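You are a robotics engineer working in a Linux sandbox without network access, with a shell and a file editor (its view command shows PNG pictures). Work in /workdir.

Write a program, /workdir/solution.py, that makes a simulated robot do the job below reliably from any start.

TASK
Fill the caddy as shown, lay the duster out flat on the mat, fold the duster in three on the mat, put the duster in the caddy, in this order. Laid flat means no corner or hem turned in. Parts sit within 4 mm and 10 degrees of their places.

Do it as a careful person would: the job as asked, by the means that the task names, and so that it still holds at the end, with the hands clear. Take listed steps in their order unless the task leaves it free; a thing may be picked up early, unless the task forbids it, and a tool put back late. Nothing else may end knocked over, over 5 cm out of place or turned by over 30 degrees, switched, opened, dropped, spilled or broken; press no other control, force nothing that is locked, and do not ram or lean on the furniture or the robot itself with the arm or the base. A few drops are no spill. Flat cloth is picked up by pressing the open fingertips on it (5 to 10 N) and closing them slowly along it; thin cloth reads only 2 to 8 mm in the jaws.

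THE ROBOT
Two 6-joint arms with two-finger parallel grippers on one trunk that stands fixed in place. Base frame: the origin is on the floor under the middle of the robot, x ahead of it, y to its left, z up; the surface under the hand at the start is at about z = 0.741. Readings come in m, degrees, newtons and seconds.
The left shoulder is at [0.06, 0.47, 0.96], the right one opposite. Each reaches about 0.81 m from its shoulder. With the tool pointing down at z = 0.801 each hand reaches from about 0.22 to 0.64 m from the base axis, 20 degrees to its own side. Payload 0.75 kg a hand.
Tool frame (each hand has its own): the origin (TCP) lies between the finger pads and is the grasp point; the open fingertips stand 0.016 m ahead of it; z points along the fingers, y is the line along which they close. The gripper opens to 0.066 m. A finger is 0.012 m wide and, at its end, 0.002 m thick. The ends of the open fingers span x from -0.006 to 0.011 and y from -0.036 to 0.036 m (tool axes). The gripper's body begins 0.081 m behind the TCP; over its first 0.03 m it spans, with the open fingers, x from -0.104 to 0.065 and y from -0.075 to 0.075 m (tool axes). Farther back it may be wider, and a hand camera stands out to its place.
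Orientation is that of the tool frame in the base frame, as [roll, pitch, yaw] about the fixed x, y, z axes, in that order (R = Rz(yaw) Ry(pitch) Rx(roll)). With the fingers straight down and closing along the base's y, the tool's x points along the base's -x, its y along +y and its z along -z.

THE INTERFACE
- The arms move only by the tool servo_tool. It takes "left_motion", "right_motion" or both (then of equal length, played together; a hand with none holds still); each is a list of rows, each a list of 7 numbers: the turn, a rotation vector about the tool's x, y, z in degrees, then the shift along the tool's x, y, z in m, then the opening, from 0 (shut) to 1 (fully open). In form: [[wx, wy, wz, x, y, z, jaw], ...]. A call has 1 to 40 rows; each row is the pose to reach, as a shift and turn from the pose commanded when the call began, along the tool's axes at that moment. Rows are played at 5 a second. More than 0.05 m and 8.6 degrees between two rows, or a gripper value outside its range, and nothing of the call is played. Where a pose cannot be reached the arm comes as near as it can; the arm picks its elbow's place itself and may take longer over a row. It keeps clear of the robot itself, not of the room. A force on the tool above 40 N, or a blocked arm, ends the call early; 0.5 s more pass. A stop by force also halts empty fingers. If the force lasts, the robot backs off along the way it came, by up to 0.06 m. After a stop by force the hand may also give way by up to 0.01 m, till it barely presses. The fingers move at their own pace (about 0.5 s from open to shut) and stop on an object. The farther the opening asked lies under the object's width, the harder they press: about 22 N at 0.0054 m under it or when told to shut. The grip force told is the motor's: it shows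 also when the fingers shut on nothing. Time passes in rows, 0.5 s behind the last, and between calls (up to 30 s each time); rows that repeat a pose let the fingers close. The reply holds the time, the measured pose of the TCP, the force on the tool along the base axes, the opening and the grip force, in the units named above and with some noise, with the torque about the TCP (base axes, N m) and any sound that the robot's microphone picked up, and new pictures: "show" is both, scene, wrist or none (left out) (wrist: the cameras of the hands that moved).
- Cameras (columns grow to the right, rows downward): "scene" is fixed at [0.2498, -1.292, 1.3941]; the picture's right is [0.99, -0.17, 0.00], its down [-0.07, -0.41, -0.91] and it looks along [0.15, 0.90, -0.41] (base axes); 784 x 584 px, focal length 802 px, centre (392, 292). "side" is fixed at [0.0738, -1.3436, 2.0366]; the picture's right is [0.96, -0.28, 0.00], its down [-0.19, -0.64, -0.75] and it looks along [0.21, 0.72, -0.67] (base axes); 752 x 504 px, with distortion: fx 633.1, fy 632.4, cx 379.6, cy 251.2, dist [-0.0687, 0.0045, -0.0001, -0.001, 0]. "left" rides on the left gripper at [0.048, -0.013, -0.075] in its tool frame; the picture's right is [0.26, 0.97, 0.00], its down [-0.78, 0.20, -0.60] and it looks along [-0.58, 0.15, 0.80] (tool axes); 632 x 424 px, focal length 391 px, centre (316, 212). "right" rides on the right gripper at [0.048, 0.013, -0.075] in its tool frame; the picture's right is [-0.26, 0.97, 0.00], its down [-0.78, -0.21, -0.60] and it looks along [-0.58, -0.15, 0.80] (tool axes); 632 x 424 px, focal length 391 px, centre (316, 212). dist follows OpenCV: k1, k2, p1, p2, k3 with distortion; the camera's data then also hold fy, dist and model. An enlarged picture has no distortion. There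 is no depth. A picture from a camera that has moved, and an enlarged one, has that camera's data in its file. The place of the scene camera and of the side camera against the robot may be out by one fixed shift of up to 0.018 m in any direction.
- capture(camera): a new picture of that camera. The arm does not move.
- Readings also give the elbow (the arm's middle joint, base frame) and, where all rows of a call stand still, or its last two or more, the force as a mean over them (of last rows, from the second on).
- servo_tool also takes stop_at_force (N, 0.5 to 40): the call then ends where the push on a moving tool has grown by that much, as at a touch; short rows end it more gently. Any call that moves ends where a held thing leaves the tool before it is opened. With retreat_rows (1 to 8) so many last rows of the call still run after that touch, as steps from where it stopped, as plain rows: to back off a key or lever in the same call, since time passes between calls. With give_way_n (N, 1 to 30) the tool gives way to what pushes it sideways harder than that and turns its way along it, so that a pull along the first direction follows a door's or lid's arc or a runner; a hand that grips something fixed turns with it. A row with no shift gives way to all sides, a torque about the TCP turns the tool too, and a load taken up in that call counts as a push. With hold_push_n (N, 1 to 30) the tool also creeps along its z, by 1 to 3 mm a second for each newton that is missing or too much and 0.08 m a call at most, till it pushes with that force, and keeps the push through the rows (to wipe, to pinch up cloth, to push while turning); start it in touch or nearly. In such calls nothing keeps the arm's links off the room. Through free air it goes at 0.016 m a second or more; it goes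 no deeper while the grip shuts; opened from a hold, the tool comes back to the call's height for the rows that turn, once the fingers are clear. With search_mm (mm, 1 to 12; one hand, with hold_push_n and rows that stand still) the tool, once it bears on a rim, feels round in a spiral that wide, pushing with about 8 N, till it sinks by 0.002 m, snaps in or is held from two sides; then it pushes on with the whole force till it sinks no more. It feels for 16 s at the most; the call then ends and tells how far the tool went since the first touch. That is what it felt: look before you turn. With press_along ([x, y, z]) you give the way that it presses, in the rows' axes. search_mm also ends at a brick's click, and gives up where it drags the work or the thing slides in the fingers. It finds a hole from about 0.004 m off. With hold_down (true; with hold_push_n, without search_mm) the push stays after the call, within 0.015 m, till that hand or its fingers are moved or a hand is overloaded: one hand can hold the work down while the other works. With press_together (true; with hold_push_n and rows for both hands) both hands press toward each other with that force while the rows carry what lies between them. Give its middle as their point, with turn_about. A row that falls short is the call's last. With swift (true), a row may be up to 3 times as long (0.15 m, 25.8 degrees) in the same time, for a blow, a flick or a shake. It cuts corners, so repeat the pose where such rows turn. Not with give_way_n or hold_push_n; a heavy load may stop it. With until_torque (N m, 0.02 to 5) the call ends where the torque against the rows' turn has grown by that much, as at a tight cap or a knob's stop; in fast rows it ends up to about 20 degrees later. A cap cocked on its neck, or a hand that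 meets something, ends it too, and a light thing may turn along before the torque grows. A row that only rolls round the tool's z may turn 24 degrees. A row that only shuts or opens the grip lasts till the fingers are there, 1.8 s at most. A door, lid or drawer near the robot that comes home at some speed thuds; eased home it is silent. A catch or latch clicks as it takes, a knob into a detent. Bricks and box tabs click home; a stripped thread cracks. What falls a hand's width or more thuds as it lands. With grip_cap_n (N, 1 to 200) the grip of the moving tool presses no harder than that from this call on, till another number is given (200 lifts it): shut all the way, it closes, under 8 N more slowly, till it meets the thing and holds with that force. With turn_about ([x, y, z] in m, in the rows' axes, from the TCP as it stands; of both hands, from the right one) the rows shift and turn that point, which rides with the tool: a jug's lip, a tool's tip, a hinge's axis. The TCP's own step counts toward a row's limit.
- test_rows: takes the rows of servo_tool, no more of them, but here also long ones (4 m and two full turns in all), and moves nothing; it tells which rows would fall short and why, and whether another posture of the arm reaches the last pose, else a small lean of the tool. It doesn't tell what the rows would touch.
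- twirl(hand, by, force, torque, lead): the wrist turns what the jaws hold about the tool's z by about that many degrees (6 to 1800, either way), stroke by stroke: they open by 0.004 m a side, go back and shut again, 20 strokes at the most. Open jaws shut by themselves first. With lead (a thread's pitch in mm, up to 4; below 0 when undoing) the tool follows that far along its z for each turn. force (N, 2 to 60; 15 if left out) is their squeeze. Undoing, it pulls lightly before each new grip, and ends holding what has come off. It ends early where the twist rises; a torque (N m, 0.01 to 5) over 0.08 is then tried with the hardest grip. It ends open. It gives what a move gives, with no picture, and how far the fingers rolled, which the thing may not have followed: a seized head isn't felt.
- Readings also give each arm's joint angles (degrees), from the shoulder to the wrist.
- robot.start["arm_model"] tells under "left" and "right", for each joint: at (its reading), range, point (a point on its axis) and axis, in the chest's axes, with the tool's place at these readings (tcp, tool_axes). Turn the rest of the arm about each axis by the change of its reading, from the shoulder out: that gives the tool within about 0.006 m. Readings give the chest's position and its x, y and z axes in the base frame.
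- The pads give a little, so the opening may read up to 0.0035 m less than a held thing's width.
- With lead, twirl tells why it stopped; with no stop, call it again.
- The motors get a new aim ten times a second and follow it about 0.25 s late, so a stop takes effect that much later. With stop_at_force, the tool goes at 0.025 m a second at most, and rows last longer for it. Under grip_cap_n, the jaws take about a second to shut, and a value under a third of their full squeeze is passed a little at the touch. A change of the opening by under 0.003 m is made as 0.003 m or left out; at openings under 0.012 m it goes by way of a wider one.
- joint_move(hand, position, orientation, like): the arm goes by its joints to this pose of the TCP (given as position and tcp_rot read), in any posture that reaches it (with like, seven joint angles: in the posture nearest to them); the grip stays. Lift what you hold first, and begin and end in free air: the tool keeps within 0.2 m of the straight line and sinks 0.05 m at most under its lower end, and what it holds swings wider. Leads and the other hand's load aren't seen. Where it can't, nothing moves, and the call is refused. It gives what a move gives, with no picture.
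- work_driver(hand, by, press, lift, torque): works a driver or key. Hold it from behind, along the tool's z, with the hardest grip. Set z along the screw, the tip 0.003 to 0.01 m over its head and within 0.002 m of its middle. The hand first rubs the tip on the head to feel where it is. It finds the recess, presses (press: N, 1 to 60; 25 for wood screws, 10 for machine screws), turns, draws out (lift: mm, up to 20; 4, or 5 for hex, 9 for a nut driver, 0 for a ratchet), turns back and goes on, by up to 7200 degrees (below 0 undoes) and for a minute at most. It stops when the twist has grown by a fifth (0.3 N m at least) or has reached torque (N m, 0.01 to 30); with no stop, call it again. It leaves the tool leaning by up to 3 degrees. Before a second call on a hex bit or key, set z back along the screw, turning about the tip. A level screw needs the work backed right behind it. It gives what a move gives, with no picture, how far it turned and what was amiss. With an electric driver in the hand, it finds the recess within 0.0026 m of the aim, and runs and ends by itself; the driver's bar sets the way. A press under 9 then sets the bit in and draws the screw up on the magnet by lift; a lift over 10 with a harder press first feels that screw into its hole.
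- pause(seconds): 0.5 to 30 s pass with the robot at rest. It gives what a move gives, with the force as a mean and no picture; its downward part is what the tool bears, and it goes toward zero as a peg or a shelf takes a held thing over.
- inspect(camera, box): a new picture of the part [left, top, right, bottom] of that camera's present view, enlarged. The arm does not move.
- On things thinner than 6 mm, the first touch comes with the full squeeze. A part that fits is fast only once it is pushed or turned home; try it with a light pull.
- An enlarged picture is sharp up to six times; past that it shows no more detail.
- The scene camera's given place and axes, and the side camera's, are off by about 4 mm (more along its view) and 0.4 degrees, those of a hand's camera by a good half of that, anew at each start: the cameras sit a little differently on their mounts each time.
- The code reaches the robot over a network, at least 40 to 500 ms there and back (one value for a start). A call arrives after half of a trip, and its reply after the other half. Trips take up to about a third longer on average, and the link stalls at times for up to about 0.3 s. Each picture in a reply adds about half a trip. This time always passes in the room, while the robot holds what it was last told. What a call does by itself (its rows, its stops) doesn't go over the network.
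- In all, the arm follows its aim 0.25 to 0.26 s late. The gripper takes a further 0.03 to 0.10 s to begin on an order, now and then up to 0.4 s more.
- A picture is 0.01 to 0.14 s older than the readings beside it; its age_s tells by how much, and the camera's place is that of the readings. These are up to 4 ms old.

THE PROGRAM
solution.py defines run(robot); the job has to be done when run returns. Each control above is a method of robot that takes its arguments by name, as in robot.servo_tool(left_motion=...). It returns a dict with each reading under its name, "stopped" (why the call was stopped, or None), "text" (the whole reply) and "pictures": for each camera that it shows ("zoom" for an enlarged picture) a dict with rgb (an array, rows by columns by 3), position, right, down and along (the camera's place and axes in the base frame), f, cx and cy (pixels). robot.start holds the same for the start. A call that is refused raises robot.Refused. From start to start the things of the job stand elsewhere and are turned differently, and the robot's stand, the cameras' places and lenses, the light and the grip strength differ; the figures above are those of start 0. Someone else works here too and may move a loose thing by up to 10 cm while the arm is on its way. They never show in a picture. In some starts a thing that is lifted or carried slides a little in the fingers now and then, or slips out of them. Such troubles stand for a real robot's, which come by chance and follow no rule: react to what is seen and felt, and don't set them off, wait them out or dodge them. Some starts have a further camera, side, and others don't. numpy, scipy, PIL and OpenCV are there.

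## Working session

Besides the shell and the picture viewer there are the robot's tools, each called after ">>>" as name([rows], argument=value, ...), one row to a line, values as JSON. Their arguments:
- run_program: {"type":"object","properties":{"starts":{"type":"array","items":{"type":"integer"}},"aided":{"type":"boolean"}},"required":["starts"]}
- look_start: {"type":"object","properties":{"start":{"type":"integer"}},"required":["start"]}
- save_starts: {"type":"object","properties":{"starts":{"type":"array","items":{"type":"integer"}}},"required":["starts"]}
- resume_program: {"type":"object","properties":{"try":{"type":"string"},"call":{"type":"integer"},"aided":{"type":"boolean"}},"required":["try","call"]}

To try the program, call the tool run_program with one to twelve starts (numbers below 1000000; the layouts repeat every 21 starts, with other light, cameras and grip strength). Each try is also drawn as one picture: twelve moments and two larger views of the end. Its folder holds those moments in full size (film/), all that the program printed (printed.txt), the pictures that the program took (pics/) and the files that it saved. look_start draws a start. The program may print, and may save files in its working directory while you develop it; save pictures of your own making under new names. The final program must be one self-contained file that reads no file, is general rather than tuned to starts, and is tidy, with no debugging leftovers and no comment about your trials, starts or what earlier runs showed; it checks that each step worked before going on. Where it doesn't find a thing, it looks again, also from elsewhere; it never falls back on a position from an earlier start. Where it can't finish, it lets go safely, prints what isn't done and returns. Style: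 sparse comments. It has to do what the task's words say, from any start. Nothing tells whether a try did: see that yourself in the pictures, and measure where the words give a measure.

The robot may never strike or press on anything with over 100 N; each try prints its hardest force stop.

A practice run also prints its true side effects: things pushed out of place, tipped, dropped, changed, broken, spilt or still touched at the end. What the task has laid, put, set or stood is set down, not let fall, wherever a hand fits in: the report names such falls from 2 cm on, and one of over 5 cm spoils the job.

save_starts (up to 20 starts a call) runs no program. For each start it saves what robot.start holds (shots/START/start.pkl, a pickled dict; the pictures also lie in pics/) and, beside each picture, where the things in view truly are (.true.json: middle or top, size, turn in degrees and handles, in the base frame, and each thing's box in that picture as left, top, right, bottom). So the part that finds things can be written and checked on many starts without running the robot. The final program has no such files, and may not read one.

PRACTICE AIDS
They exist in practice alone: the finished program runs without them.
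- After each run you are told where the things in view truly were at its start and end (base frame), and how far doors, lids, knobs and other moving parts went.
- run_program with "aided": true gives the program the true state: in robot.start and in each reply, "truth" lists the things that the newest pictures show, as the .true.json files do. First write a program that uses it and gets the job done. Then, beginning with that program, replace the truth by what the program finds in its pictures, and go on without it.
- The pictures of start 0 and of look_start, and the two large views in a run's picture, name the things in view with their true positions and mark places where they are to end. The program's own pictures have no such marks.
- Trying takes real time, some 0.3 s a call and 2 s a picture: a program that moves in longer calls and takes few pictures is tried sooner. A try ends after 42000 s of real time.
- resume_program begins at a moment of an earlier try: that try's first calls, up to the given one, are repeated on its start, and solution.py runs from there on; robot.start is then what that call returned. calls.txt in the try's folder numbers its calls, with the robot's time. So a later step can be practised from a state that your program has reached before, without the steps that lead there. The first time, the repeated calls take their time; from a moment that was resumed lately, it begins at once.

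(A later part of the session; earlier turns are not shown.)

```bash
cd /workdir; wc -l src/*.py exp/*.py; cat src/a_core.py
```

```text
   404 src/a_core.py
   246 src/b_bench.py
   218 src/c_sight.py
   256 src/d_parts.py
   266 src/e_cloth.py
    70 exp/base0.py
    84 exp/cloth0.py
    92 exp/cloth1.py
    24 exp/ds.py
    20 exp/e1.py
    79 exp/e10.py
    23 exp/e11.py
    18 exp/e2.py
    29 exp/e3.py
    15 exp/e4.py
    28 exp/e5.py
    42 exp/e6.py
    46 exp/e7.py
    58 exp/e8.py
    88 exp/e9.py
    40 exp/fit1.py
    47 exp/fit2.py
    54 exp/fit3.py
    69 exp/fit_finger.py
    54 exp/harness.py
    48 exp/kin.py
    20 exp/mkdata.py
    81 exp/mock.py
     8 exp/ortho.py
    29 exp/parts1.py
    11 exp/pics.py
    23 exp/replay.py
    26 exp/stiff.py
    11 exp/t_mat.py
    15 exp/t_sv.py
    21 exp/t_told.py
    28 exp/t_told2.py
    23 exp/tools.py
    16 exp/top.py
  2730 total
"""Fill the care kit caddy, then spread, fold and stow the duster."""
from functools import lru_cache
from itertools import product

import cv2
import numpy as np
from scipy import ndimage
from scipy.optimize import least_squares
from scipy.spatial import cKDTree
from scipy.spatial.transform import Rotation

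BENCH = 0.740
MAT_TOP = BENCH + 0.003
BENCH_RGB = np.array([180.0, 170.0, 150.0])
MAT_RGB = np.array([80.0, 105.0, 85.0])
MAT_HALF = np.array([0.1847, 0.2497])
OPENING = 0.066
TIP = np.array([0.0035, 0.0, 0.016])
WRIST = 0.200
EASY_REACH = 0.562
FULL_REACH = 0.588
UP = np.array([0.0, 0.0, 1.0])
JOINTS = [0, 1, 3, 4, 5, 6]
# How far each joint gives per N m.
GIVE = np.radians([0.17, 0.17, 0.09, 0.43, 0.27, 0.54])


class Failed(Exception):
    """A step could not be done."""


def unit(v):
    v = np.asarray(v, float)
    return v / (np.linalg.norm(v, axis=-1, keepdims=True) + 1e-12)


def norm(v):
    return float(np.linalg.norm(v))


def turn(vector):
    return cv2.Rodrigues(np.asarray(vector, float))[0]


def turn_of(matrix):
    return Rotation.from_matrix(matrix).as_rotvec()


def heading(degrees):
    return np.array([np.cos(np.radians(degrees)), np.sin(np.radians(degrees))])


def bearing(v):
    return float(np.degrees(np.arctan2(v[1], v[0])))


def wrap(degrees, period=360.0):
    return (degrees + period / 2) % period - period / 2


def at(xy, z):
    return np.array([xy[0], xy[1], z], float)


def planar(degrees):
    c, s = heading(degrees)
    return np.array([[c, -s], [s, c]])


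def tool(facing, lean=0.0, toward=None):
    """Fingers down, closing across `facing`, along which the camera looks; they lean that way, or `toward`."""
    toward = facing if toward is None else toward
    return Rotation.from_euler("ZYZ", [toward, -lean, facing - toward], degrees=True).as_matrix() @ np.diag([-1.0, 1.0, -1.0])


class Arm:
    """One arm: its readings, what it was told, and the corrections that give its true pose."""

    def __init__(self, name, start):
        model = start["arm_model"][name]
        chest = np.array(start["chest position"])
        self.name = name
        self.side = 1.0 if name == "left" else -1.0
        self.zero = np.radians(model["at"])[JOINTS]
        self.limits = np.radians(model["range"])[JOINTS]
        self.points = np.array(model["point"])[JOINTS] + chest
        self.axes = unit(np.array(model["axis"])[JOINTS])
        self.home = np.array(model["tcp"]) + chest, Rotation.from_matrix(np.array(model["tool_axes"]).T).as_matrix()
        self.shoulder = self.points[1]
        self.offset = np.zeros(6)
        self.mount = np.zeros(6)
        self.read(start)
        self.jaw = 1.0
        # Per joint: the error of `told` and the friction against its usual size, with their covariance.
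        self.play = np.tile([0.0, 1.0], (6, 1))
        self.doubt = np.tile(np.diag([0.0, 0.3 ** 2]), (6, 1, 1))
        self.resync()
        picture = start["pictures"][name]
        p, R = self.reading
        self.eye = R.T @ (picture["position"] - p), R.T @ axes_of(picture)

    def chain(self, q):
        R, t = np.eye(3), np.zeros(3)
        axes, points = [], []
        for axis, point, angle in zip(self.axes, self.points, q - self.zero):
            axes.append(R @ axis)
            points.append(R @ point + t)
            step = turn(axis * angle)
            t = t + R @ (point - step @ point)
            R = R @ step
        return R @ self.home[0] + t, R @ self.home[1], np.array(axes), np.array(points)

    def forward(self, q):
        return self.chain(q)[:2]

    def jacobian(self, q):
        p, _, axes, points = self.chain(q)
        return np.vstack([np.cross(axes, p - points).T, axes.T])

    def inverse(self, p, R, q):
        q = np.array(q, float)
        for _ in range(40):
            p1, R1, axes, points = self.chain(q)
            error = np.r_[p - p1, turn_of(R @ R1.T)]
            if np.abs(error).max() < 2e-6:
                break
            J = np.vstack([np.cross(axes, p1 - points).T, axes.T])
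            step = np.linalg.solve(J.T @ J + 1e-6 * np.eye(6), J.T @ error)
            q += step * min(1.0, 0.4 / np.abs(step).max())
            q[2] = max(q[2], np.radians(18))
        return q

    def read(self, reply):
        get = lambda key: np.array(reply[f"{self.name}_{key}"], float)
        self.reading = get("position"), Rotation.from_euler("xyz", get("tcp_rot"), degrees=True).as_matrix()
        self.q = self.inverse(*self.reading, np.radians(get("joint angles"))[JOINTS])
        self.gap = float(get("finger_gap"))
        self.squeeze = float(get("gripper_force"))
        self.force = np.array(reply.get(f"{self.name}_mean force", get("wrist_force")), float)

    def resync(self):
        """Take the present pose as the commanded one, as the robot does after a stop."""
        self.told = self.reading
        self.aim_q = self.q.copy()
        self.slip = np.zeros(6)
        self.play[:, 0] = 0
        self.doubt[:, 0, :] = self.doubt[:, :, 0] = 0
        self.doubt[:, 0, 0] = np.radians(0.6) ** 2

    def drag(self, q):
        """The usual sag and friction of the joints, as angles."""
        p, R = self.forward(q)
        lever = max(norm((p - 0.12 * R[:, 2] - self.shoulder)[:2]), 0.3) - 0.35
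        return np.radians([0, -4.2 * lever, 0, 0, 0, 0]), np.radians([0.14, 0.75 + 2.2 * lever, 0.45, 0.25, 0.35, 0.15])

    def learn(self):
        """Update the friction model from where a move through free air has ended."""
        sag, friction = self.drag(self.q)
        lag = self.inverse(*self.told, self.q) - self.q - sag
        for j in np.flatnonzero(np.abs(self.slip) > 0.99):
            h = np.array([1.0, self.slip[j] * friction[j]])
            P = self.doubt[j] + np.diag([np.radians(0.12) ** 2, 0.03 ** 2])
            gain = P @ h / (h @ P @ h + np.radians(0.2) ** 2)
            self.play[j] += gain * np.clip(lag[j] - h @ self.play[j], -0.025, 0.025)
            self.doubt[j] = P - np.outer(gain, h @ P)
        self.play[:, 1] = np.clip(self.play[:, 1], 0.3, 2.2)

    @property
    def pose(self):
        return self.forward(self.q + self.offset)

    @property
    def aim(self):
        return self.forward(self.aim_q + self.offset)

    def facing(self, xy):
        return bearing(np.asarray(xy)[:2] - self.shoulder[:2])

    def stretch(self, p, R):
        return norm(p - WRIST * R[:, 2] - self.shoulder)

    def lean_for(self, tips, facing, toward=None, least=0.0, most=38.0):
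        """The smallest lean with which the fingertips reach all these points with ease, or just."""
        for lean in np.arange(least, most + 0.1, 1.0):
            R = tool(facing, lean, toward)
            stretch = max(self.stretch(tip - R @ TIP, R) for tip in tips)
            if stretch <= EASY_REACH + (FULL_REACH - EASY_REACH) * min(lean / 38, 1) ** 2:
                return float(lean)
        return None

    def path(self, *stops, speed=0.18, spin=33.0, rows=None, rest=0):
        """Rows (place, axes, jaw) from the present aim through the stops; None keeps a value."""
        p0, R0 = self.aim
        jaw0, out = self.jaw, []
        for stop in stops:
            p, R, jaw = (tuple(stop) + (None, None))[:3]
            p = p0 if p is None else np.asarray(p, float)
            R = R0 if R is None else R
            jaw = jaw0 if jaw is None else jaw
            swing = self.swing(p0, R0, p, R)
            n = rows or int(np.ceil(max(1, 5 * norm(p - p0) / speed, 5 * swing[0] / spin)))
            for t in np.arange(1, n + 1) / n:
                out.append((p0 + (p - p0) * t, swing[1](t), jaw0 + (jaw - jaw0) * t))
            p0, R0, jaw0 = p, R, jaw
        return out + out[-1:] * rest

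    def swing(self, p0, R0, p1, R1):
        """Angle and course of a turn that keeps the wrist's roll off its end stops."""
        f0, f1 = (bearing([R[1, 1], -R[0, 1]]) for R in (R0, R1))
        a0, a1 = self.facing(p0), self.facing(p1)
        yaw = np.radians(wrap(f1 - a1) - wrap(f0 - a0) + wrap(a1 - a0))
        rest = turn_of(R0.T @ turn(-yaw * UP) @ R1)
        return np.degrees(np.hypot(yaw, norm(rest))), lambda t: turn(t * yaw * UP) @ R0 @ turn(t * rest)

    def commands(self, path, push=None):
        """Commanded poses for a path of true poses, with sag and friction made up for."""
        aim, slip, out = self.aim_q, self.slip, []
        for p, R, jaw in path:
            q = self.inverse(p, R, aim + self.offset) - self.offset
            if norm(self.forward(q + self.offset)[0] - p) > 0.004 or np.abs(q - aim).max() > 1.0:
                raise Failed(f"the {self.name} hand cannot reach {p.round(2)}")
            sag, friction = self.drag(q)
            slip = np.clip(slip + 3.0 * (q - aim) / friction, -1, 1)
            aim, told = q, q + sag + self.play[:, 0] + slip * friction * self.play[:, 1]
            if push:
                told = told + GIVE * (self.jacobian(q)[:3].T @ (-push * UP))
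            told[2] = max(told[2], np.radians(16))
            out.append((self.forward(told), jaw, aim, slip))
        return out


def room(one, other):
    """The space left between two hands at these poses."""
    balls = np.array([[0.0, 0.0, -0.01], [-0.02, 0.0, -0.11], [0.0, 0.0, -0.19]])
    radii = np.array([0.03, 0.082, 0.06])
    a, b = (pose[0] + balls @ pose[1].T for pose in (one, other))
    return float((np.linalg.norm(a[:, None] - b, axis=-1) - radii[:, None] - radii).min())


def axes_of(picture):
    return np.array([picture["right"], picture["down"], picture["along"]], float).T


def rough_gain(rgb):
    """Gains that give the pale parts of a picture the bench's share of red."""
    pixels = cv2.blur(np.asarray(rgb, np.float32), (5, 5))[::3, ::3].reshape(-1, 3)
    pale = pixels[(pixels.min(1) > 0.6 * np.percentile(pixels[:, 1], 90)) & (pixels.max(1) < 1.45 * pixels.min(1))]
    red = np.median(pale[:, 0] / pale[:, 1]) if len(pale) > 300 else BENCH_RGB[0] / BENCH_RGB[1]
    return np.array([BENCH_RGB[0] / BENCH_RGB[1] / red, 1.0, 1.0])


class View:
    """A picture with the corrected place of its camera."""

    def __init__(self, picture, gain, arm=None, shift=None):
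        self.gain = np.float32(gain)
        self.rgb = np.asarray(picture["rgb"], np.float32) * self.gain
        self.f = np.array([picture["f"], picture.get("fy", picture["f"])], float)
        self.centre = np.array([picture["cx"], picture["cy"]], float) - 0.5
        if picture.get("dist") is not None:
            K = np.array([[self.f[0], 0, self.centre[0]], [0, self.f[1], self.centre[1]], [0, 0, 1]])
            self.rgb = cv2.undistort(self.rgb, K, np.array(picture["dist"], float))
        self.given = np.array(picture["position"], float), axes_of(picture)
        self.c, self.C = self.given
        self.arm = arm.name if arm else None
        if arm:
            self.q, self.gap = arm.q.copy(), arm.gap
            self.read = arm.forward(self.q)
            self.correct(arm, arm.offset, arm.mount)
        elif shift is not None:
            self.move(shift)

    def correct(self, arm, offset, mount):
        p, R = self.tool = arm.forward(self.q + offset)
        swing = R @ self.read[1].T
        self.C = swing @ self.given[1] @ turn(mount[:3])
        self.c = p + swing @ (self.given[0] - self.read[0] + self.given[1] @ mount[3:])

    def move(self, shift):
        self.C, self.c = self.given[1] @ turn(shift[:3]), self.given[0] + shift[3:]

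    def project(self, points):
        local = (np.asarray(points, float) - self.c) @ self.C
        return local[..., :2] / np.maximum(local[..., 2:], 1e-4) * self.f + self.centre

    def rays(self, pixels):
        flat = (np.asarray(pixels, float) - self.centre) / self.f
        return np.concatenate([flat, np.ones(flat.shape[:-1] + (1,))], -1) @ self.C.T

    def onto(self, pixels, z):
        rays = self.rays(pixels)
        return self.c + rays * ((z - self.c[2]) / np.minimum(rays[..., 2:], -1e-3))

    def inside(self, pixels, margin=0):
        h, w = self.rgb.shape[:2]
        u, v = pixels[..., 0], pixels[..., 1]
        return (u >= margin) & (u <= w - 1 - margin) & (v >= margin) & (v <= h - 1 - margin)

    def sample(self, image, points, outside=0):
        """The image's values at a grid of points in the room."""
        uv = np.clip(self.project(points), -1e4, 1e4).astype(np.float32)
        return cv2.remap(image, uv[..., 0], uv[..., 1], cv2.INTER_LINEAR, borderValue=outside)


class Rig:
    """The robot, moved and seen in true coordinates."""

    def __init__(self, robot):
        self.robot = robot
        self.left, self.right = self.arms = [Arm(name, robot.start) for name in ("left", "right")]
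        self.fixed = {name: np.zeros(6) for name in ("scene", "side") if name in robot.start["pictures"]}
        self.gain = {name: rough_gain(picture["rgb"]) for name, picture in robot.start["pictures"].items()}
        self.stopped = None

    def take(self, reply):
        for arm in self.arms:
            arm.read(reply)
        self.stopped = reply["stopped"]
        self.text = reply["text"]
        return reply

    def view(self, name, picture):
        if name in self.fixed:
            return View(picture, self.gain[name], shift=self.fixed[name])
        return View(picture, self.gain[name], getattr(self, name))

    def look(self, name, box=None):
        if box is None:
            return self.view(name, self.robot.capture(camera=name)["pictures"][name])
        return self.view(name, self.robot.inspect(camera=name, box=[int(v) for v in box])["pictures"]["zoom"])

    def play(self, paths, push=None, touch=False, **options):
        """Play {arm: rows}; returns False if the robot stopped early."""
        n = max(len(path) for path in paths.values())
        paths = {arm: path + path[-1:] * (n - len(path)) for arm, path in paths.items()}
        free = push is None and not touch and not options
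        push = push or {}
        rooms = [room(*poses) for poses in zip(*(paths.get(arm, [arm.aim] * n) for arm in self.arms))]
        if min(rooms) < min(0, room(self.left.aim, self.right.aim) - 0.005):
            raise Failed("the hands would meet")
        for _ in range(3):
            if self.send(self.subdivide({arm: arm.commands(path, push.get(arm)) for arm, path in paths.items()}), **options):
                for arm in paths if free else ():
                    arm.learn()
                return True
            # With a straight elbow, friction alone can read as an overload: go on more slowly.
            if not (free and "limit" in self.stopped and any(arm.q[2] < np.radians(60) for arm in paths)):
                break
            done = np.argmin(sum(np.array([norm(row[0] - arm.pose[0]) + 0.1 * norm(row[1] - arm.pose[1]) for row in path])
                                 for arm, path in paths.items()))
            paths = {arm: arm.path(*path[done:], rows=2) for arm, path in paths.items()}
        return False

    def send(self, plans, **options):
        for first in range(0, len(next(iter(plans.values()))), 40):
            motions = {}
            for arm, plan in plans.items():
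                p0, R0 = arm.told
                motions[arm.name + "_motion"] = [
                    np.r_[np.degrees(turn_of(R0.T @ R)), R0.T @ (p - p0), np.clip(jaw, 0, 1)].tolist()
                    for (p, R), jaw, _, _ in plan[first:first + 40]]
            self.take(self.robot.servo_tool(**motions, **options))
            for arm, plan in plans.items():
                arm.told, arm.jaw, arm.aim_q, arm.slip = plan[first:first + 40][-1]
                if self.stopped:
                    arm.resync()
            if self.stopped:
                return False
        return True

    @staticmethod
    def subdivide(plans):
        """Split the rows that are too long for the robot."""
        out = {arm: [] for arm in plans}
        last = {arm: arm.told for arm in plans}
        for step in zip(*plans.values()):
            moves = [(row[0][0] - last[arm][0], turn_of(last[arm][1].T @ row[0][1])) for arm, row in zip(plans, step)]
            n = int(np.ceil(max(max(norm(d) / 0.048, np.degrees(norm(w)) / 8.3, 1) for d, w in moves)))
            for arm, row, (d, w) in zip(plans, step, moves):
                p, R = last[arm]
                out[arm] += [((p + d * k / n, R @ turn(w * k / n)),) + row[1:] for k in range(1, n + 1)]
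                last[arm] = row[0]
        return out

    def move(self, arm, *stops, speed=0.18, spin=33.0, rows=None, rest=0, **options):
        return self.play({arm: arm.path(*stops, speed=speed, spin=spin, rows=rows, rest=rest)}, **options)

    def settle(self, *arms, within=0.0015, tries=3):
        """Nudge the joints till the tools are where they were aimed."""
        for _ in range(tries):
            plans = {}
            for arm in arms:
                if norm(arm.pose[0] - arm.aim[0]) > within:
                    error, told = arm.aim_q - arm.q, arm.inverse(*arm.told, arm.q)
                    slip = np.where(np.abs(error) > np.radians(0.12), np.sign(error), arm.slip)
                    told = told + error + 0.8 * (slip - arm.slip) * arm.drag(arm.q)[1] * arm.play[:, 1]
                    told[2] = max(told[2], np.radians(16))
                    plans[arm] = [(arm.forward(told), arm.jaw, arm.aim_q, slip)]
            if not plans or not self.send(self.subdivide(plans)):
                return
            for arm in plans:
                arm.learn()
```

```bash
cd /workdir; cat src/c_sight.py
```

```text
# Each material from shade to light, with the camera balanced on the mat.
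PALETTE = {
    "bench": [(70, 64, 49), (130, 122, 103), (182, 173, 151), (235, 225, 200)],
    "mat": [(30, 42, 32), (80, 105, 85), (115, 137, 119), (160, 178, 160)],
    "grey": [(8, 8, 8), (66, 67, 69), (150, 151, 150), (280, 280, 275)],
    "duster": [(60, 48, 14), (140, 118, 44), (199, 172, 60), (245, 215, 85), (200, 176, 88), (150, 129, 66)],
    "lid": [(26, 56, 39), (67, 119, 93), (105, 160, 132)],
    "amber": [(45, 21, 6), (105, 58, 22), (140, 90, 55)],
    "dark": [(28, 19, 14), (54, 38, 29), (99, 74, 64), (135, 107, 97)],
    "tan": [(70, 51, 30), (124, 94, 60), (186, 148, 101), (290, 250, 178), (223, 190, 130), (160, 129, 80), (105, 80, 44)],
    "caddy": [(50, 31, 18), (115, 79, 50), (198, 143, 98), (260, 190, 133)],
}
# The corners of a finger in the tool's axes, y from the pad outward.
FINGER = np.array([[x, y, z] for xs, ys, z in (((-3, 10), (-1, 3), 17), ((-8, 15), (-1, 10), -4), ((-22, 24), (-1, 36), -60))
                   for x in xs for y in ys]) / 1000


def tint(rgb):
    r, g, b = np.moveaxis(np.log(np.asarray(rgb, np.float32) + 8), -1, 0)
    return np.stack([r - g, 0.8 * (b - g), 0.3 * g], -1)


@lru_cache(4)
def colour_table(gain):
    """For every colour of a camera, how likely each material is; bright colours clip."""
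    levels = np.arange(2, 256, 4)
    colours = tint(np.stack(np.meshgrid(levels, levels, levels, indexing="ij"), -1).reshape(-1, 3) * gain)
    weights = []
    for shades in map(np.array, PALETTE.values()):
        shades = np.vstack([np.geomspace(a, b, 10) for a, b in zip(shades, shades[1:])])
        distance = cKDTree(tint(np.minimum(shades, 254 * np.array(gain)))).query(colours)[0]
        weights.append((1 + (distance / 0.05) ** 2) ** -2.0)
    return dict(zip(PALETTE, np.float32(weights / (np.sum(weights, 0) + 0.01))))


def pick_up(image, pixels):
    pixels = np.clip(pixels, -1e4, 1e4).astype(np.float32)
    return cv2.remap(image, pixels[..., 0], pixels[..., 1], cv2.INTER_LINEAR)


class Sight:
    """A hand's view, sorted by material."""

    def __init__(self, view):
        self.view = view
        self.image = blurred(view.rgb, 0.7)
        index = np.clip(blurred(view.rgb, 1.0) / view.gain / 4, 0, 63).astype(np.int32)
        self.index = index @ np.array([4096, 64, 1], np.int32)
        self.shade = np.log(self.image + 20)
        self.free = np.zeros(self.index.shape, np.float32)
        self.free[4:-4, 4:-4] = 1
        p, R = view.tool
        for side in (1, -1):
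            self.hide(p + (FINGER + [0, view.gap / 2, 0]) * [1, side, 1] @ R.T)

    def hide(self, points):
        pixels = np.clip(self.view.project(points), -5e3, 5e3)
        cv2.fillConvexPoly(self.free, cv2.convexHull(pixels.round().astype(np.int32)), 0)

    def share(self, *materials):
        table = colour_table(tuple(self.view.gain))
        return sum(table[name] for name in materials)[self.index]

    def silhouette(self, points, count=48):
        """Points round the outline of a convex solid, and its outward normals in the picture."""
        pixels = self.view.project(points)
        hull = cv2.convexHull(pixels.astype(np.float32), returnPoints=False)[:, 0]
        hull = np.r_[hull, hull[0]]
        steps = np.diff(pixels[hull], axis=0)
        way = np.r_[0, np.cumsum(np.linalg.norm(steps, axis=1))]
        t = (np.arange(count) + 0.5) / count * way[-1]
        rim = np.stack([np.interp(t, way, points[hull, k]) for k in range(3)], 1)
        return rim, unit(steps[np.clip(np.searchsorted(way, t) - 1, 0, len(steps) - 1)][:, ::-1] * [1, -1])

    def edges(self, rim, normals, shifts, reach, share=None):
        """For each shift of the rim: how much of it shows as an edge, and how much of it is in view."""
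        pixels = self.view.project(rim + shifts[:, None])
        inner, outer = pixels - reach * normals, pixels + reach * normals
        free = pick_up(self.free, inner) * pick_up(self.free, outer)
        step = np.tanh(np.linalg.norm(pick_up(self.shade, inner) - pick_up(self.shade, outer), axis=-1) / 0.45)
        if share is not None:
            inner, outer = pick_up(share, inner - normals), pick_up(share, outer + normals)
            step = 0.5 * (step * (0.3 + 0.7 * inner) + inner - 1.6 * outer)
        return (step * free).mean(1), free.mean(1)


def drum(radius, *heights, centre=(0, 0)):
    return np.array([at(centre + radius * heading(a), z) for z in heights for a in range(0, 360, 10)])


def slab(half, *heights, centre=(0, 0)):
    return np.array([at(np.add(centre, np.multiply(half, s)), z) for z in heights for s in ((1, 1), (-1, 1), (-1, -1), (1, -1))])


def placed(points, place):
    """Points of a thing that stands at x, y, z with a yaw."""
    return points @ turn(np.radians(place[3]) * UP).T + place[:3]


def refine(score, place, passes):
    """Grid search about a place; each pass gives the span and step of the shift, then of the yaw."""
    best = 0.0
    for span, step, swing, tick in passes:
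        shifts = grid((0, 0), (span, span), step, 0).reshape(-1, 3)
        yaws = place[3] + np.arange(-swing, swing + tick / 2, tick)
        scores = np.array([score(np.r_[place[:3], yaw], shifts, step) for yaw in yaws])
        k, i = np.unravel_index(scores.argmax(), scores.shape)
        best, place = float(scores[k, i]), np.r_[place[:3] + shifts[i], yaws[k]]
    return best, place


def reach_for(sight, place, step):
    return max(1.3, 1.2 * step * sight.view.f[0] / norm(place[:3] - sight.view.c))


class Part:
    """A part of the kit: its size, its looks as convex pieces, and its socket in the caddy."""

    def __init__(self, name, width, height, grip, socket, pieces, length=None):
        self.name, self.width, self.height, self.grip = name, width, height, grip
        self.socket, self.pieces = np.array(socket), pieces
        self.round = length is None
        self.half = np.array([length or width, width]) / 2
        self.solid = np.vstack([points for points, _ in pieces])

    def scorer(self, sights):
        shares = [[sight.share(*materials) for _, materials in self.pieces] for sight in sights]

        def score(place, shifts, step):
            found = seen = 0
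            for sight, maps in zip(sights, shares):
                for (points, _), share in zip(self.pieces, maps):
                    rim, normals = sight.silhouette(placed(points, place))
                    shown, free = sight.edges(rim, normals, shifts, reach_for(sight, place, step), share)
                    found, seen = found + shown, seen + free
            return found / (seen + 0.2 * len(self.pieces))
        return score

    def candidates(self, sights, centre, half, z, count):
        """Places where the part's colours fill its volume."""
        step = 0.003
        points = grid(centre, half, step, z)
        fill = 1.0
        for solid, materials in self.pieces:
            found, seen = 0, 1
            for sight in sights:
                share = sight.share(*materials) * sight.free
                for height in np.linspace(solid[:, 2].min(), solid[:, 2].max(), 4):
                    found = found + sight.view.sample(share, points + height * UP)
                    seen = seen + sight.view.sample(sight.free, points + height * UP)
            fill = fill * blurred(found / seen, 0.25 * self.width / step) ** (1 / len(self.pieces))
        peaks = (fill == ndimage.maximum_filter(fill, 7)) & (fill > 0.15)
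        return [np.r_[p, 0] for p in points[peaks][np.argsort(-fill[peaks])[:count]]]

    def find(self, sights, centre, half, z):
        """The best place for the part within a patch of the bench, and how well it fits there."""
        score = self.scorer(sights)
        turns = (0, 0, 0) if self.round else (90, 10, 2)
        passes = [(0.012, 0.002, turns[0], 10), (0.003, 0.0006, turns[1], 2), (0.0008, 0.0002, turns[2], 0.5)]
        rough = [refine(score, place, passes[:1]) for place in self.candidates(sights, centre, half, z, 8)]
        fits = [refine(score, place, passes[1:]) for _, place in sorted(rough, key=lambda fit: -fit[0])[:3]]
        return max(fits, key=lambda fit: fit[0], default=(0.0, None))


PLAY = 0.0004
STICK = np.vstack([drum(0.008, 0.0, 0.046), drum(0.0056, 0.05)])
# In the leaflet's order.
PARTS = [
    Part("oil bottle", 0.030, 0.083, 0.042, (0.118, 0.068),
         [(drum(0.015, 0.0, 0.056), ("amber", "caddy")), (drum(0.010, 0.071, 0.083), ("grey",))]),
    Part("dark stick", 0.016, 0.050, 0.036, (0.054, 0.068), [(STICK, ("dark",))]),
    Part("pale stick", 0.016, 0.050, 0.036, (0.004, 0.068), [(STICK, ("tan",))]),
    Part("cork block", 0.024, 0.036, 0.032, (-0.052, 0.068), [(slab((0.022, 0.012), 0.0, 0.036), ("tan",))], length=0.044),
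    Part("beeswax tin", 0.046, 0.034, 0.031, (-0.120, 0.068), [(drum(0.023, 0.023, 0.034), ("lid",))]),
]
CADDY_HALF = np.array([0.163, 0.102])
CADDY_TOP = BENCH + 0.030
TRAY, TRAY_HALF = np.array([0.0, -0.032]), np.array([0.156, 0.063])


def caddy_rims():
    """Points on the edges of the caddy's top, and the way across each."""
    loops = [slab(CADDY_HALF, 0), slab(TRAY_HALF, 0, centre=TRAY)]
    for part in PARTS:
        loops.append(drum(part.width / 2 + PLAY, 0, centre=part.socket) if part.round else slab(part.half[::-1] + PLAY, 0, centre=part.socket))
    points, across = [], []
    for loop in loops:
        for a, b in zip(loop, np.roll(loop, -1, 0)):
            count = 1 if len(loop) > 4 else int(np.clip(norm(b - a) / 0.004, 5, 30))
            points += [a + (b - a) * (k + 0.5) / count for k in range(count)]
            across += [np.cross(unit(b - a), UP)] * count
    return np.array(points), np.array(across)


def caddy_scorer(sights):
    points, across = caddy_rims()

    def score(place, shifts, step):
        found = seen = 0
        rim, along = placed(points, place), placed(points + 0.001 * np.cross(across, UP), place)
        for sight in sights:
            normals = unit(sight.view.project(along) - sight.view.project(rim))[:, ::-1] * [1, -1]
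            shown, free = sight.edges(rim, normals, shifts, reach_for(sight, place, step))
            found, seen = found + shown, seen + free
        return found / (seen + 0.05)
    return score


def find_caddy(sights, centre, half):
    step = 0.005
    points = grid(centre, np.add(half, 0.25), step, CADDY_TOP)
    votes = sum(sight.view.sample((sight.share("caddy") - 0.4) * sight.free, points) for sight in sights)
    score, fits = caddy_scorer(sights), []
    for _, (x, y, yaw) in sorted(rectangles(votes, points, CADDY_HALF, range(-60, 61, 5)), key=lambda fit: -fit[0])[:3]:
        fits.append(refine(score, np.r_[x, y, CADDY_TOP, yaw], [(0.03, 0.003, 3, 1.5), (0.004, 0.001, 1.5, 0.5), (0.001, 0.00025, 0.4, 0.1)]))
    return max(fits, key=lambda fit: fit[0])
```

```bash
cd /workdir; cat src/d_parts.py; cat exp/parts1.py
```

```text
PAD = np.array([0.0035, 0.0, 0.006])
SOCKET_DEPTH = 0.018
LIKELY = 0.22


class Mishap(Failed):
    """A step went wrong, and is worth another try."""


def park(arm):
    return at([0.27, 0.36 * arm.side], 0.96), tool(0), 1.0


def go(rig, arm, *stops, **options):
    """Move one hand, and the other out of its way."""
    other = rig.arms[arm is rig.left]
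    path = arm.path(*stops, **options)
    if min(room(row, other.aim) for row in path) < 0.05:
        rig.move(other, park(other))
    rig.play({arm: path})


def gaze(rig, arm, centre, half, z=MAT_TOP):
    """Look at a patch of the bench, from as near and as steeply as shows all of it past the fingers."""
    centre = np.asarray(centre, float)[:2]
    points = grid((0, 0), (1, 1), 0.5, 0).reshape(-1, 3) * at(half, 0) + at(centre, z)
    lens, margins = arm.lens
    home = bearing(arm.shoulder[:2] - centre)
    best = None
    for way, back, height in product((home, 180 + wrap(home - 180) / 2, 180), np.arange(0.05, 0.4, 0.05), np.arange(0.26, 0.5, 0.05)):
        eye = at(centre + back * heading(way), z + height)
        tilt = np.degrees(np.arctan2(back, height))
        for facing, lean in product(way + 180 - arm.side * np.arange(-10, 31, 10), tilt - np.arange(15, 46, 6)):
            p, R = eye_pose(arm, eye, facing, lean)
            if 0.25 < arm.stretch(p, R) < 0.555 and p[0] > 0.2:
                local = (points - eye) @ R @ arm.eye[1] @ turn(arm.mount[:3])
                pixels = local[:, :2] / local[:, 2:] * lens.f + lens.centre
                margin = (values(margins, pixels) - np.abs(pixels - pixels.clip(0, margins.shape[::-1])).sum(1)).min()
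                worth = min(margin, 10) - 0.15 * tilt - 10 * height
                if best is None or worth > best[0]:
                    best = worth, (p, R, 1.0)
    other = rig.arms[arm is rig.left]
    paths = {arm: arm.path(best[1], speed=0.22, rest=1), other: other.path(park(other), speed=0.22)}
    if room(best[1], other.aim) < 0.02:
        rig.play({other: paths.pop(other)})
    rig.play(paths)
    say('gaze', round(best[0], 1), best[1][0])  #D
    return Sight(rig.look(arm.name))


class Hold:
    """How a hand holds an upright part: the lean of the tool, and the part's foot and yaw from it."""

    def __init__(self, arm, part, lean, twist):
        self.arm, self.part, self.lean, self.twist = arm, part, lean, twist
        self.width = 2 * part.half[0 if twist % 180 else 1]
        self.offset = tool(0, lean) @ PAD - part.grip * UP

    def pose(self, foot, facing):
        return np.asarray(foot)[:3] - turn(np.radians(facing) * UP) @ self.offset, tool(facing, self.lean)

    def frame(self):
        p, R = self.arm.pose
        return p, R @ tool(0, self.lean).T

    def place(self):
        p, axes = self.frame()
        return np.r_[p + axes @ self.offset, bearing(axes[:, 0]) + self.twist]

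    def jaw(self, spare):
        return min(1.0, (self.width + 2 * spare) / OPENING)

    def check(self):
        if abs(self.arm.gap - self.width) > 0.005:
            raise Mishap(f"the {self.part.name} is not in the hand")


class Kit:
    """Brings the parts to their sockets: the left hand stands each on the mat, the right takes it from there."""

    def __init__(self, rig, mat, seen):
        self.rig, self.mat = rig, mat
        self.relay = np.array([max(mat[0] - MAT_HALF[0] + 0.04, 0.33), 0.0])
        self.places, self.caddy = {}, None
        for arm in rig.arms:
            clear = np.uint8(Sight(seen[arm][0]).free)
            arm.lens = seen[arm][0], cv2.distanceTransform(clear, cv2.DIST_L2, 3) - cv2.distanceTransform(1 - clear, cv2.DIST_L2, 3)
        sights = [Sight(view) for view in seen[rig.left]]
        for part in PARTS:
            self.note(part, sights, mat[:2] + [-0.04, 0.25], (0.22, 0.36))
        self.note_caddy([Sight(view) for view in seen[rig.right]], mat[:2] + [0, -0.37], (0.12, 0.15))

    def floor(self, xy):
        return MAT_TOP if (np.abs((xy[:2] - self.mat[:2]) @ planar(self.mat[2])) < MAT_HALF).all() else BENCH

    def note(self, part, sights, centre, half):
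        fit, place = part.find(sights, centre, half, self.floor(centre))
        if fit > LIKELY:
            place[2] = self.floor(place)
            fit, self.places[part] = refine(part.scorer(sights), place, [(0.002, 0.0003, 0 if part.round else 1.5, 0.5)])
        else:
            self.places.pop(part, None)
        say('note', part.name, round(fit, 2), self.places.get(part), true_error(part, self.places.get(part), self.mat))  #D
        return part in self.places

    def note_caddy(self, sights, centre, half):
        fit, place = find_caddy(sights, centre, half)
        self.caddy = place if fit > 0.6 else None
        say('caddy', round(fit, 2), place)  #D
        return self.caddy is not None

    def socket(self, part):
        return placed(at(part.socket, 0), self.caddy)

    def seek(self, part):
        left, right = self.rig.arms
        for arm, dx, dy in ((left, -0.10, 0.38), (left, -0.08, 0.15), (right, -0.08, -0.08), (left, 0.04, 0.3)):
            centre = self.mat[:2] + [dx, dy]
            if self.note(part, [gaze(self.rig, arm, centre, (0.12, 0.14))], centre, (0.17, 0.2)):
                return
        raise Failed(f"the {part.name} was not found")

    def clearance(self, hold, place, facing):
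        """The space between the opened fingers and the other parts."""
        spaces = [0.02]
        for other, spot in self.places.items():
            if other is not hold.part:
                along, across = np.abs((spot - place)[:2] @ planar(facing))
                rise = max(other.height - hold.part.grip + 0.011, 0)
                span = hold.jaw(0.007) * OPENING / 2 + 0.003 + 0.42 * rise
                spaces.append(np.hypot(max(along - 0.008 - 0.22 * rise, 0), max(across - span, 0)) - other.half.max())
        return min(spaces)

    def plan(self, arm, part, goal, goal_facing):
        """The best hold and facing with which to take the part to the goal."""
        place, options = self.places[part], []
        radial = arm.facing(place)
        if part.round:
            ways = [(radial + swing, 0) for swing in range(-90, 91, 15)]
        else:
            ways = [(place[3] - twist, twist) for twist in ((0, 90, 180, 270) if arm is self.rig.left else (90, 270))]
        for facing, twist in ways:
            reach = lambda foot: [foot[:3] + (part.grip + rise) * UP for rise in (-0.03, 0.07)]
            leans = [arm.lean_for(reach(place), facing), arm.lean_for(reach(goal), goal_facing)]
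            if None not in leans:
                hold = Hold(arm, part, max(leans), twist)
                cost = abs(wrap(facing - radial)) / 90 + hold.lean / 20 - 150 * min(self.clearance(hold, place, facing), 0.012)
                options.append((cost, hold, facing))
        return min(options, key=lambda option: option[0])[1:] if options else None

    def take(self, arm, part, goal, goal_facing):
        rig, above = self.rig, part.height - part.grip + 0.022
        plan = self.plan(arm, part, goal, goal_facing)
        if plan is None:
            raise Failed(f"the {part.name} is out of reach")
        hold, facing = plan
        place = self.places[part]
        back = 0.025 + 0.0018 * hold.lean
        go(rig, arm, hold.pose(at(place[:2] - back * heading(facing), place[2] + 0.085), facing) + (1.0,), rest=1)
        for close in (False, True, True, True):
            if not self.note(part, [Sight(rig.look(arm.name))], place[:2], (0.03, 0.03)):
                raise Mishap(f"the {part.name} is not where it was")
            moved, place = norm((self.places[part] - place)[:2]), self.places[part]
            if not part.round:
                facing += wrap(place[3] - hold.twist - facing, 180)
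            if close and moved < 0.004:
                break
            rig.move(arm, hold.pose(place[:3] + above * UP, facing) + (1.0,), speed=0.1)
            rig.settle(arm, within=0.002, tries=1)
        p, R = hold.pose(place, facing)
        rig.move(arm, (p + above * UP, R, hold.jaw(0.007)), (p, R), speed=0.07)
        rig.settle(arm, within=0.0012)
        show(arm, 'grasp')  #D
        rig.play({arm: arm.path((None, None, hold.jaw(0.001)), (None, None, 0.0), rows=2)}, touch=True)
        show(arm, 'shut')  #D
        hold.check()
        origin, axes = hold.frame()
        hold.offset[[0, 2]] = (axes.T @ (place[:3] - origin))[[0, 2]]
        say('offset', hold.lean, round(facing), hold.offset * 1e3)  #D
        if arm is rig.right: rig.look(arm.name)  #D
        del self.places[part]
        return hold, facing

    def carry(self, hold, *stops, speed=0.15):
        arm = hold.arm
        go(self.rig, arm, *(hold.pose(foot, facing) for foot, facing in stops), speed=speed)
        show(arm, 'carried')  #D
        hold.check()

    def let_go(self, hold, rise=0.075):
        arm = hold.arm
        self.rig.play({arm: arm.path((None, None, hold.jaw(0.006)), rows=1, rest=2)}, touch=True)
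        self.rig.move(arm, (arm.aim[0] + 0.02 * UP,), speed=0.05)
        self.rig.move(arm, (arm.aim[0] + (rise - 0.02) * UP,))

    def hand_over(self, part):
        rig, arm = self.rig, self.rig.left
        goal = at(self.relay, MAT_TOP)
        hold, facing = self.take(arm, part, goal, arm.facing(goal))
        start = hold.place()[:3]
        way = np.linspace(start[:2], goal[:2], 30)
        near = [other.height for other, spot in self.places.items() if np.linalg.norm(way - spot[:2], axis=1).min() < 0.075]
        height = BENCH + 0.015 + max(near + [0.012])
        # The block is left with its length across the right hand's way.
        end = arm.facing(goal) if part.round else arm.facing(goal) + wrap(rig.right.facing(goal) + 90 - hold.twist - arm.facing(goal), 180)
        self.carry(hold, (at(start, height), facing), speed=0.1)
        self.carry(hold, (at(goal, height), end), (goal + 0.008 * UP, end))
        rig.play({arm: arm.path(hold.pose(goal, end), speed=0.03)}, push={arm: 4})
        show(arm, 'down')  #D
        hold.check()
        self.places[part] = np.r_[hold.place()[:2], MAT_TOP, end + hold.twist]
        self.let_go(hold)

    def aim_at_socket(self, hold):
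        sight = Sight(self.rig.look("right"))
        sight.hide(placed(hold.part.solid, hold.place()))
        fit, place = refine(caddy_scorer([sight]), self.caddy, [(0.008, 0.001, 1.5, 0.5), (0.001, 0.0002, 0.4, 0.1)])
        say('local caddy', round(fit, 2), (place - self.caddy) * [1e3, 1e3, 1e3, 1], true_error(hold.part, hold.place(), self.mat))  #D
        if fit < 0.4:
            raise Mishap("the caddy is not where it was")
        self.caddy = place

    def insert(self, part):
        rig, arm = self.rig, self.rig.right
        hold, facing = self.take(arm, part, self.socket(part), self.caddy[3])
        start, height = hold.place()[:3], CADDY_TOP + 0.022
        beside = placed(at(part.socket + [-0.008 - 0.0007 * hold.lean, 0.022 + part.half[0]], 0.022), self.caddy)
        self.carry(hold, (at(start, height), facing), speed=0.1)
        self.carry(hold, (beside + 0.02 * at(heading(self.caddy[3] + 90), 0), self.caddy[3]), (beside, self.caddy[3]))
        self.aim_at_socket(hold)
        self.carry(hold, (self.socket(part) + 0.01 * UP, self.caddy[3]), speed=0.06)
        rig.settle(arm, within=0.001, tries=2)
        rig.look('right'); say('over', self.socket(part), self.caddy[3], hold.place(), true_error(part, hold.place(), self.mat))  #D
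        seat(self, hold)  #D
        self.let_go(hold)
        rig.look('right'); say('after', true_error(part, np.r_[self.socket(part), 0], self.mat))  #D

    def fill(self):
        for part in PARTS:
            for attempt in range(5):
                try:
                    if part not in self.places:
                        self.seek(part)
                    if norm(self.places[part][:2] - self.rig.right.shoulder[:2]) > 0.62:
                        self.hand_over(part)
                    self.insert(part)
                    break
                except Mishap as mishap:
                    print(mishap)
                    say('MISHAP', mishap)  #D
                    for arm in self.rig.arms:
                        self.rig.move(arm, (None, None, 1.0), (at(arm.aim[0], max(arm.aim[0][2], 0.9)),))
            else:
                raise Failed(f"the {part.name} is not in the caddy")


TRUE_NAMES={'oil bottle':'small oil bottle','dark stick':'dark filler stick','pale stick':'pale filler stick','cork block':'cork rubbing block','beeswax tin':'beeswax tin'}
def true_error(part,place,mat):
    t=truth(TRUE_NAMES[part.name]); m=[x for x in TAP.start.get('truth',[]) if x['name']=='mat']
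    if t is None or place is None or not m: return ''
    return 'TRUE',((place[:2]-t['centre'][:2]-mat[:2]+m[0]['top'][:2])*1e3).round(),'z',round((place[2]-t['foot_top_z'][0])*1e3),t['foot_top_z'][0],'tilt',t['tilt'],'' if part.round else round(wrap(place[3]-t['yaw'],180),1)
def seat(kit,hold):
    rig,arm,part=kit.rig,hold.arm,hold.part; s=kit.socket(part); f=kit.caddy[3]
    depth=lambda:round((s[2]-hold.place()[2])*1e3,1)
    def tell(t): say(t,'depth',depth(),'off',((hold.place()-np.r_[s,f+hold.twist])*[1e3,1e3,1e3,1]).round(1),'F',arm.force.round(1),arm.gap)
    tell('hover')
    rig.play({arm:arm.path(hold.pose(s+0.003*UP,f),rows=1)}); rig.settle(arm,within=0.0005,tries=2); tell('near')
    rig.play({arm:arm.path(hold.pose(s-0.005*UP,f),speed=0.015)},touch=True); tell('direct')
    if depth()<3.2:
        if START%2==0:
            along=(arm.told[1].T@-UP).tolist()
            r=rig.take(rig.robot.servo_tool(right_motion=[[0,0,0,0,0,0,0]]*3,hold_push_n=8,search_mm=4,press_along=along)); arm.resync()
            say(r['text'][:260]); tell('search'); s=at(hold.place(),s[2])
        else:
            for r0,r1 in((0.001,0.002),(0.002,0.003),(0.003,0.0045)):
                rig.play({arm:[hold.pose(s+at(r*heading(45*k),-0.005),f)+(0.0,) for k,r in enumerate(np.linspace(r0,r1,9))]},touch=True); tell('spiral')
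                if depth()>3.2: break
    if depth()>3.2:
        s=at(hold.place(),s[2])
        rig.play({arm:arm.path(hold.pose(s-SOCKET_DEPTH*UP,f),speed=0.03)},push={arm:6}); tell('home')
        rig.play({arm:arm.path(hold.pose(s-SOCKET_DEPTH*UP,f),rows=2)},push={arm:11}); tell('home2')
    rig.look('right'); say('in?',true_error(part,hold.place(),kit.mat))
def parts_main(robot):
    rig=Rig(robot); mat,seen=survey_bench(rig); kit=Kit(rig,mat,seen); dump((rig,kit),'survey'); kit.fill()
    gaze(rig,rig.right,kit.caddy[:2]+[0,0.06],(0.15,0.05),0.78)
```

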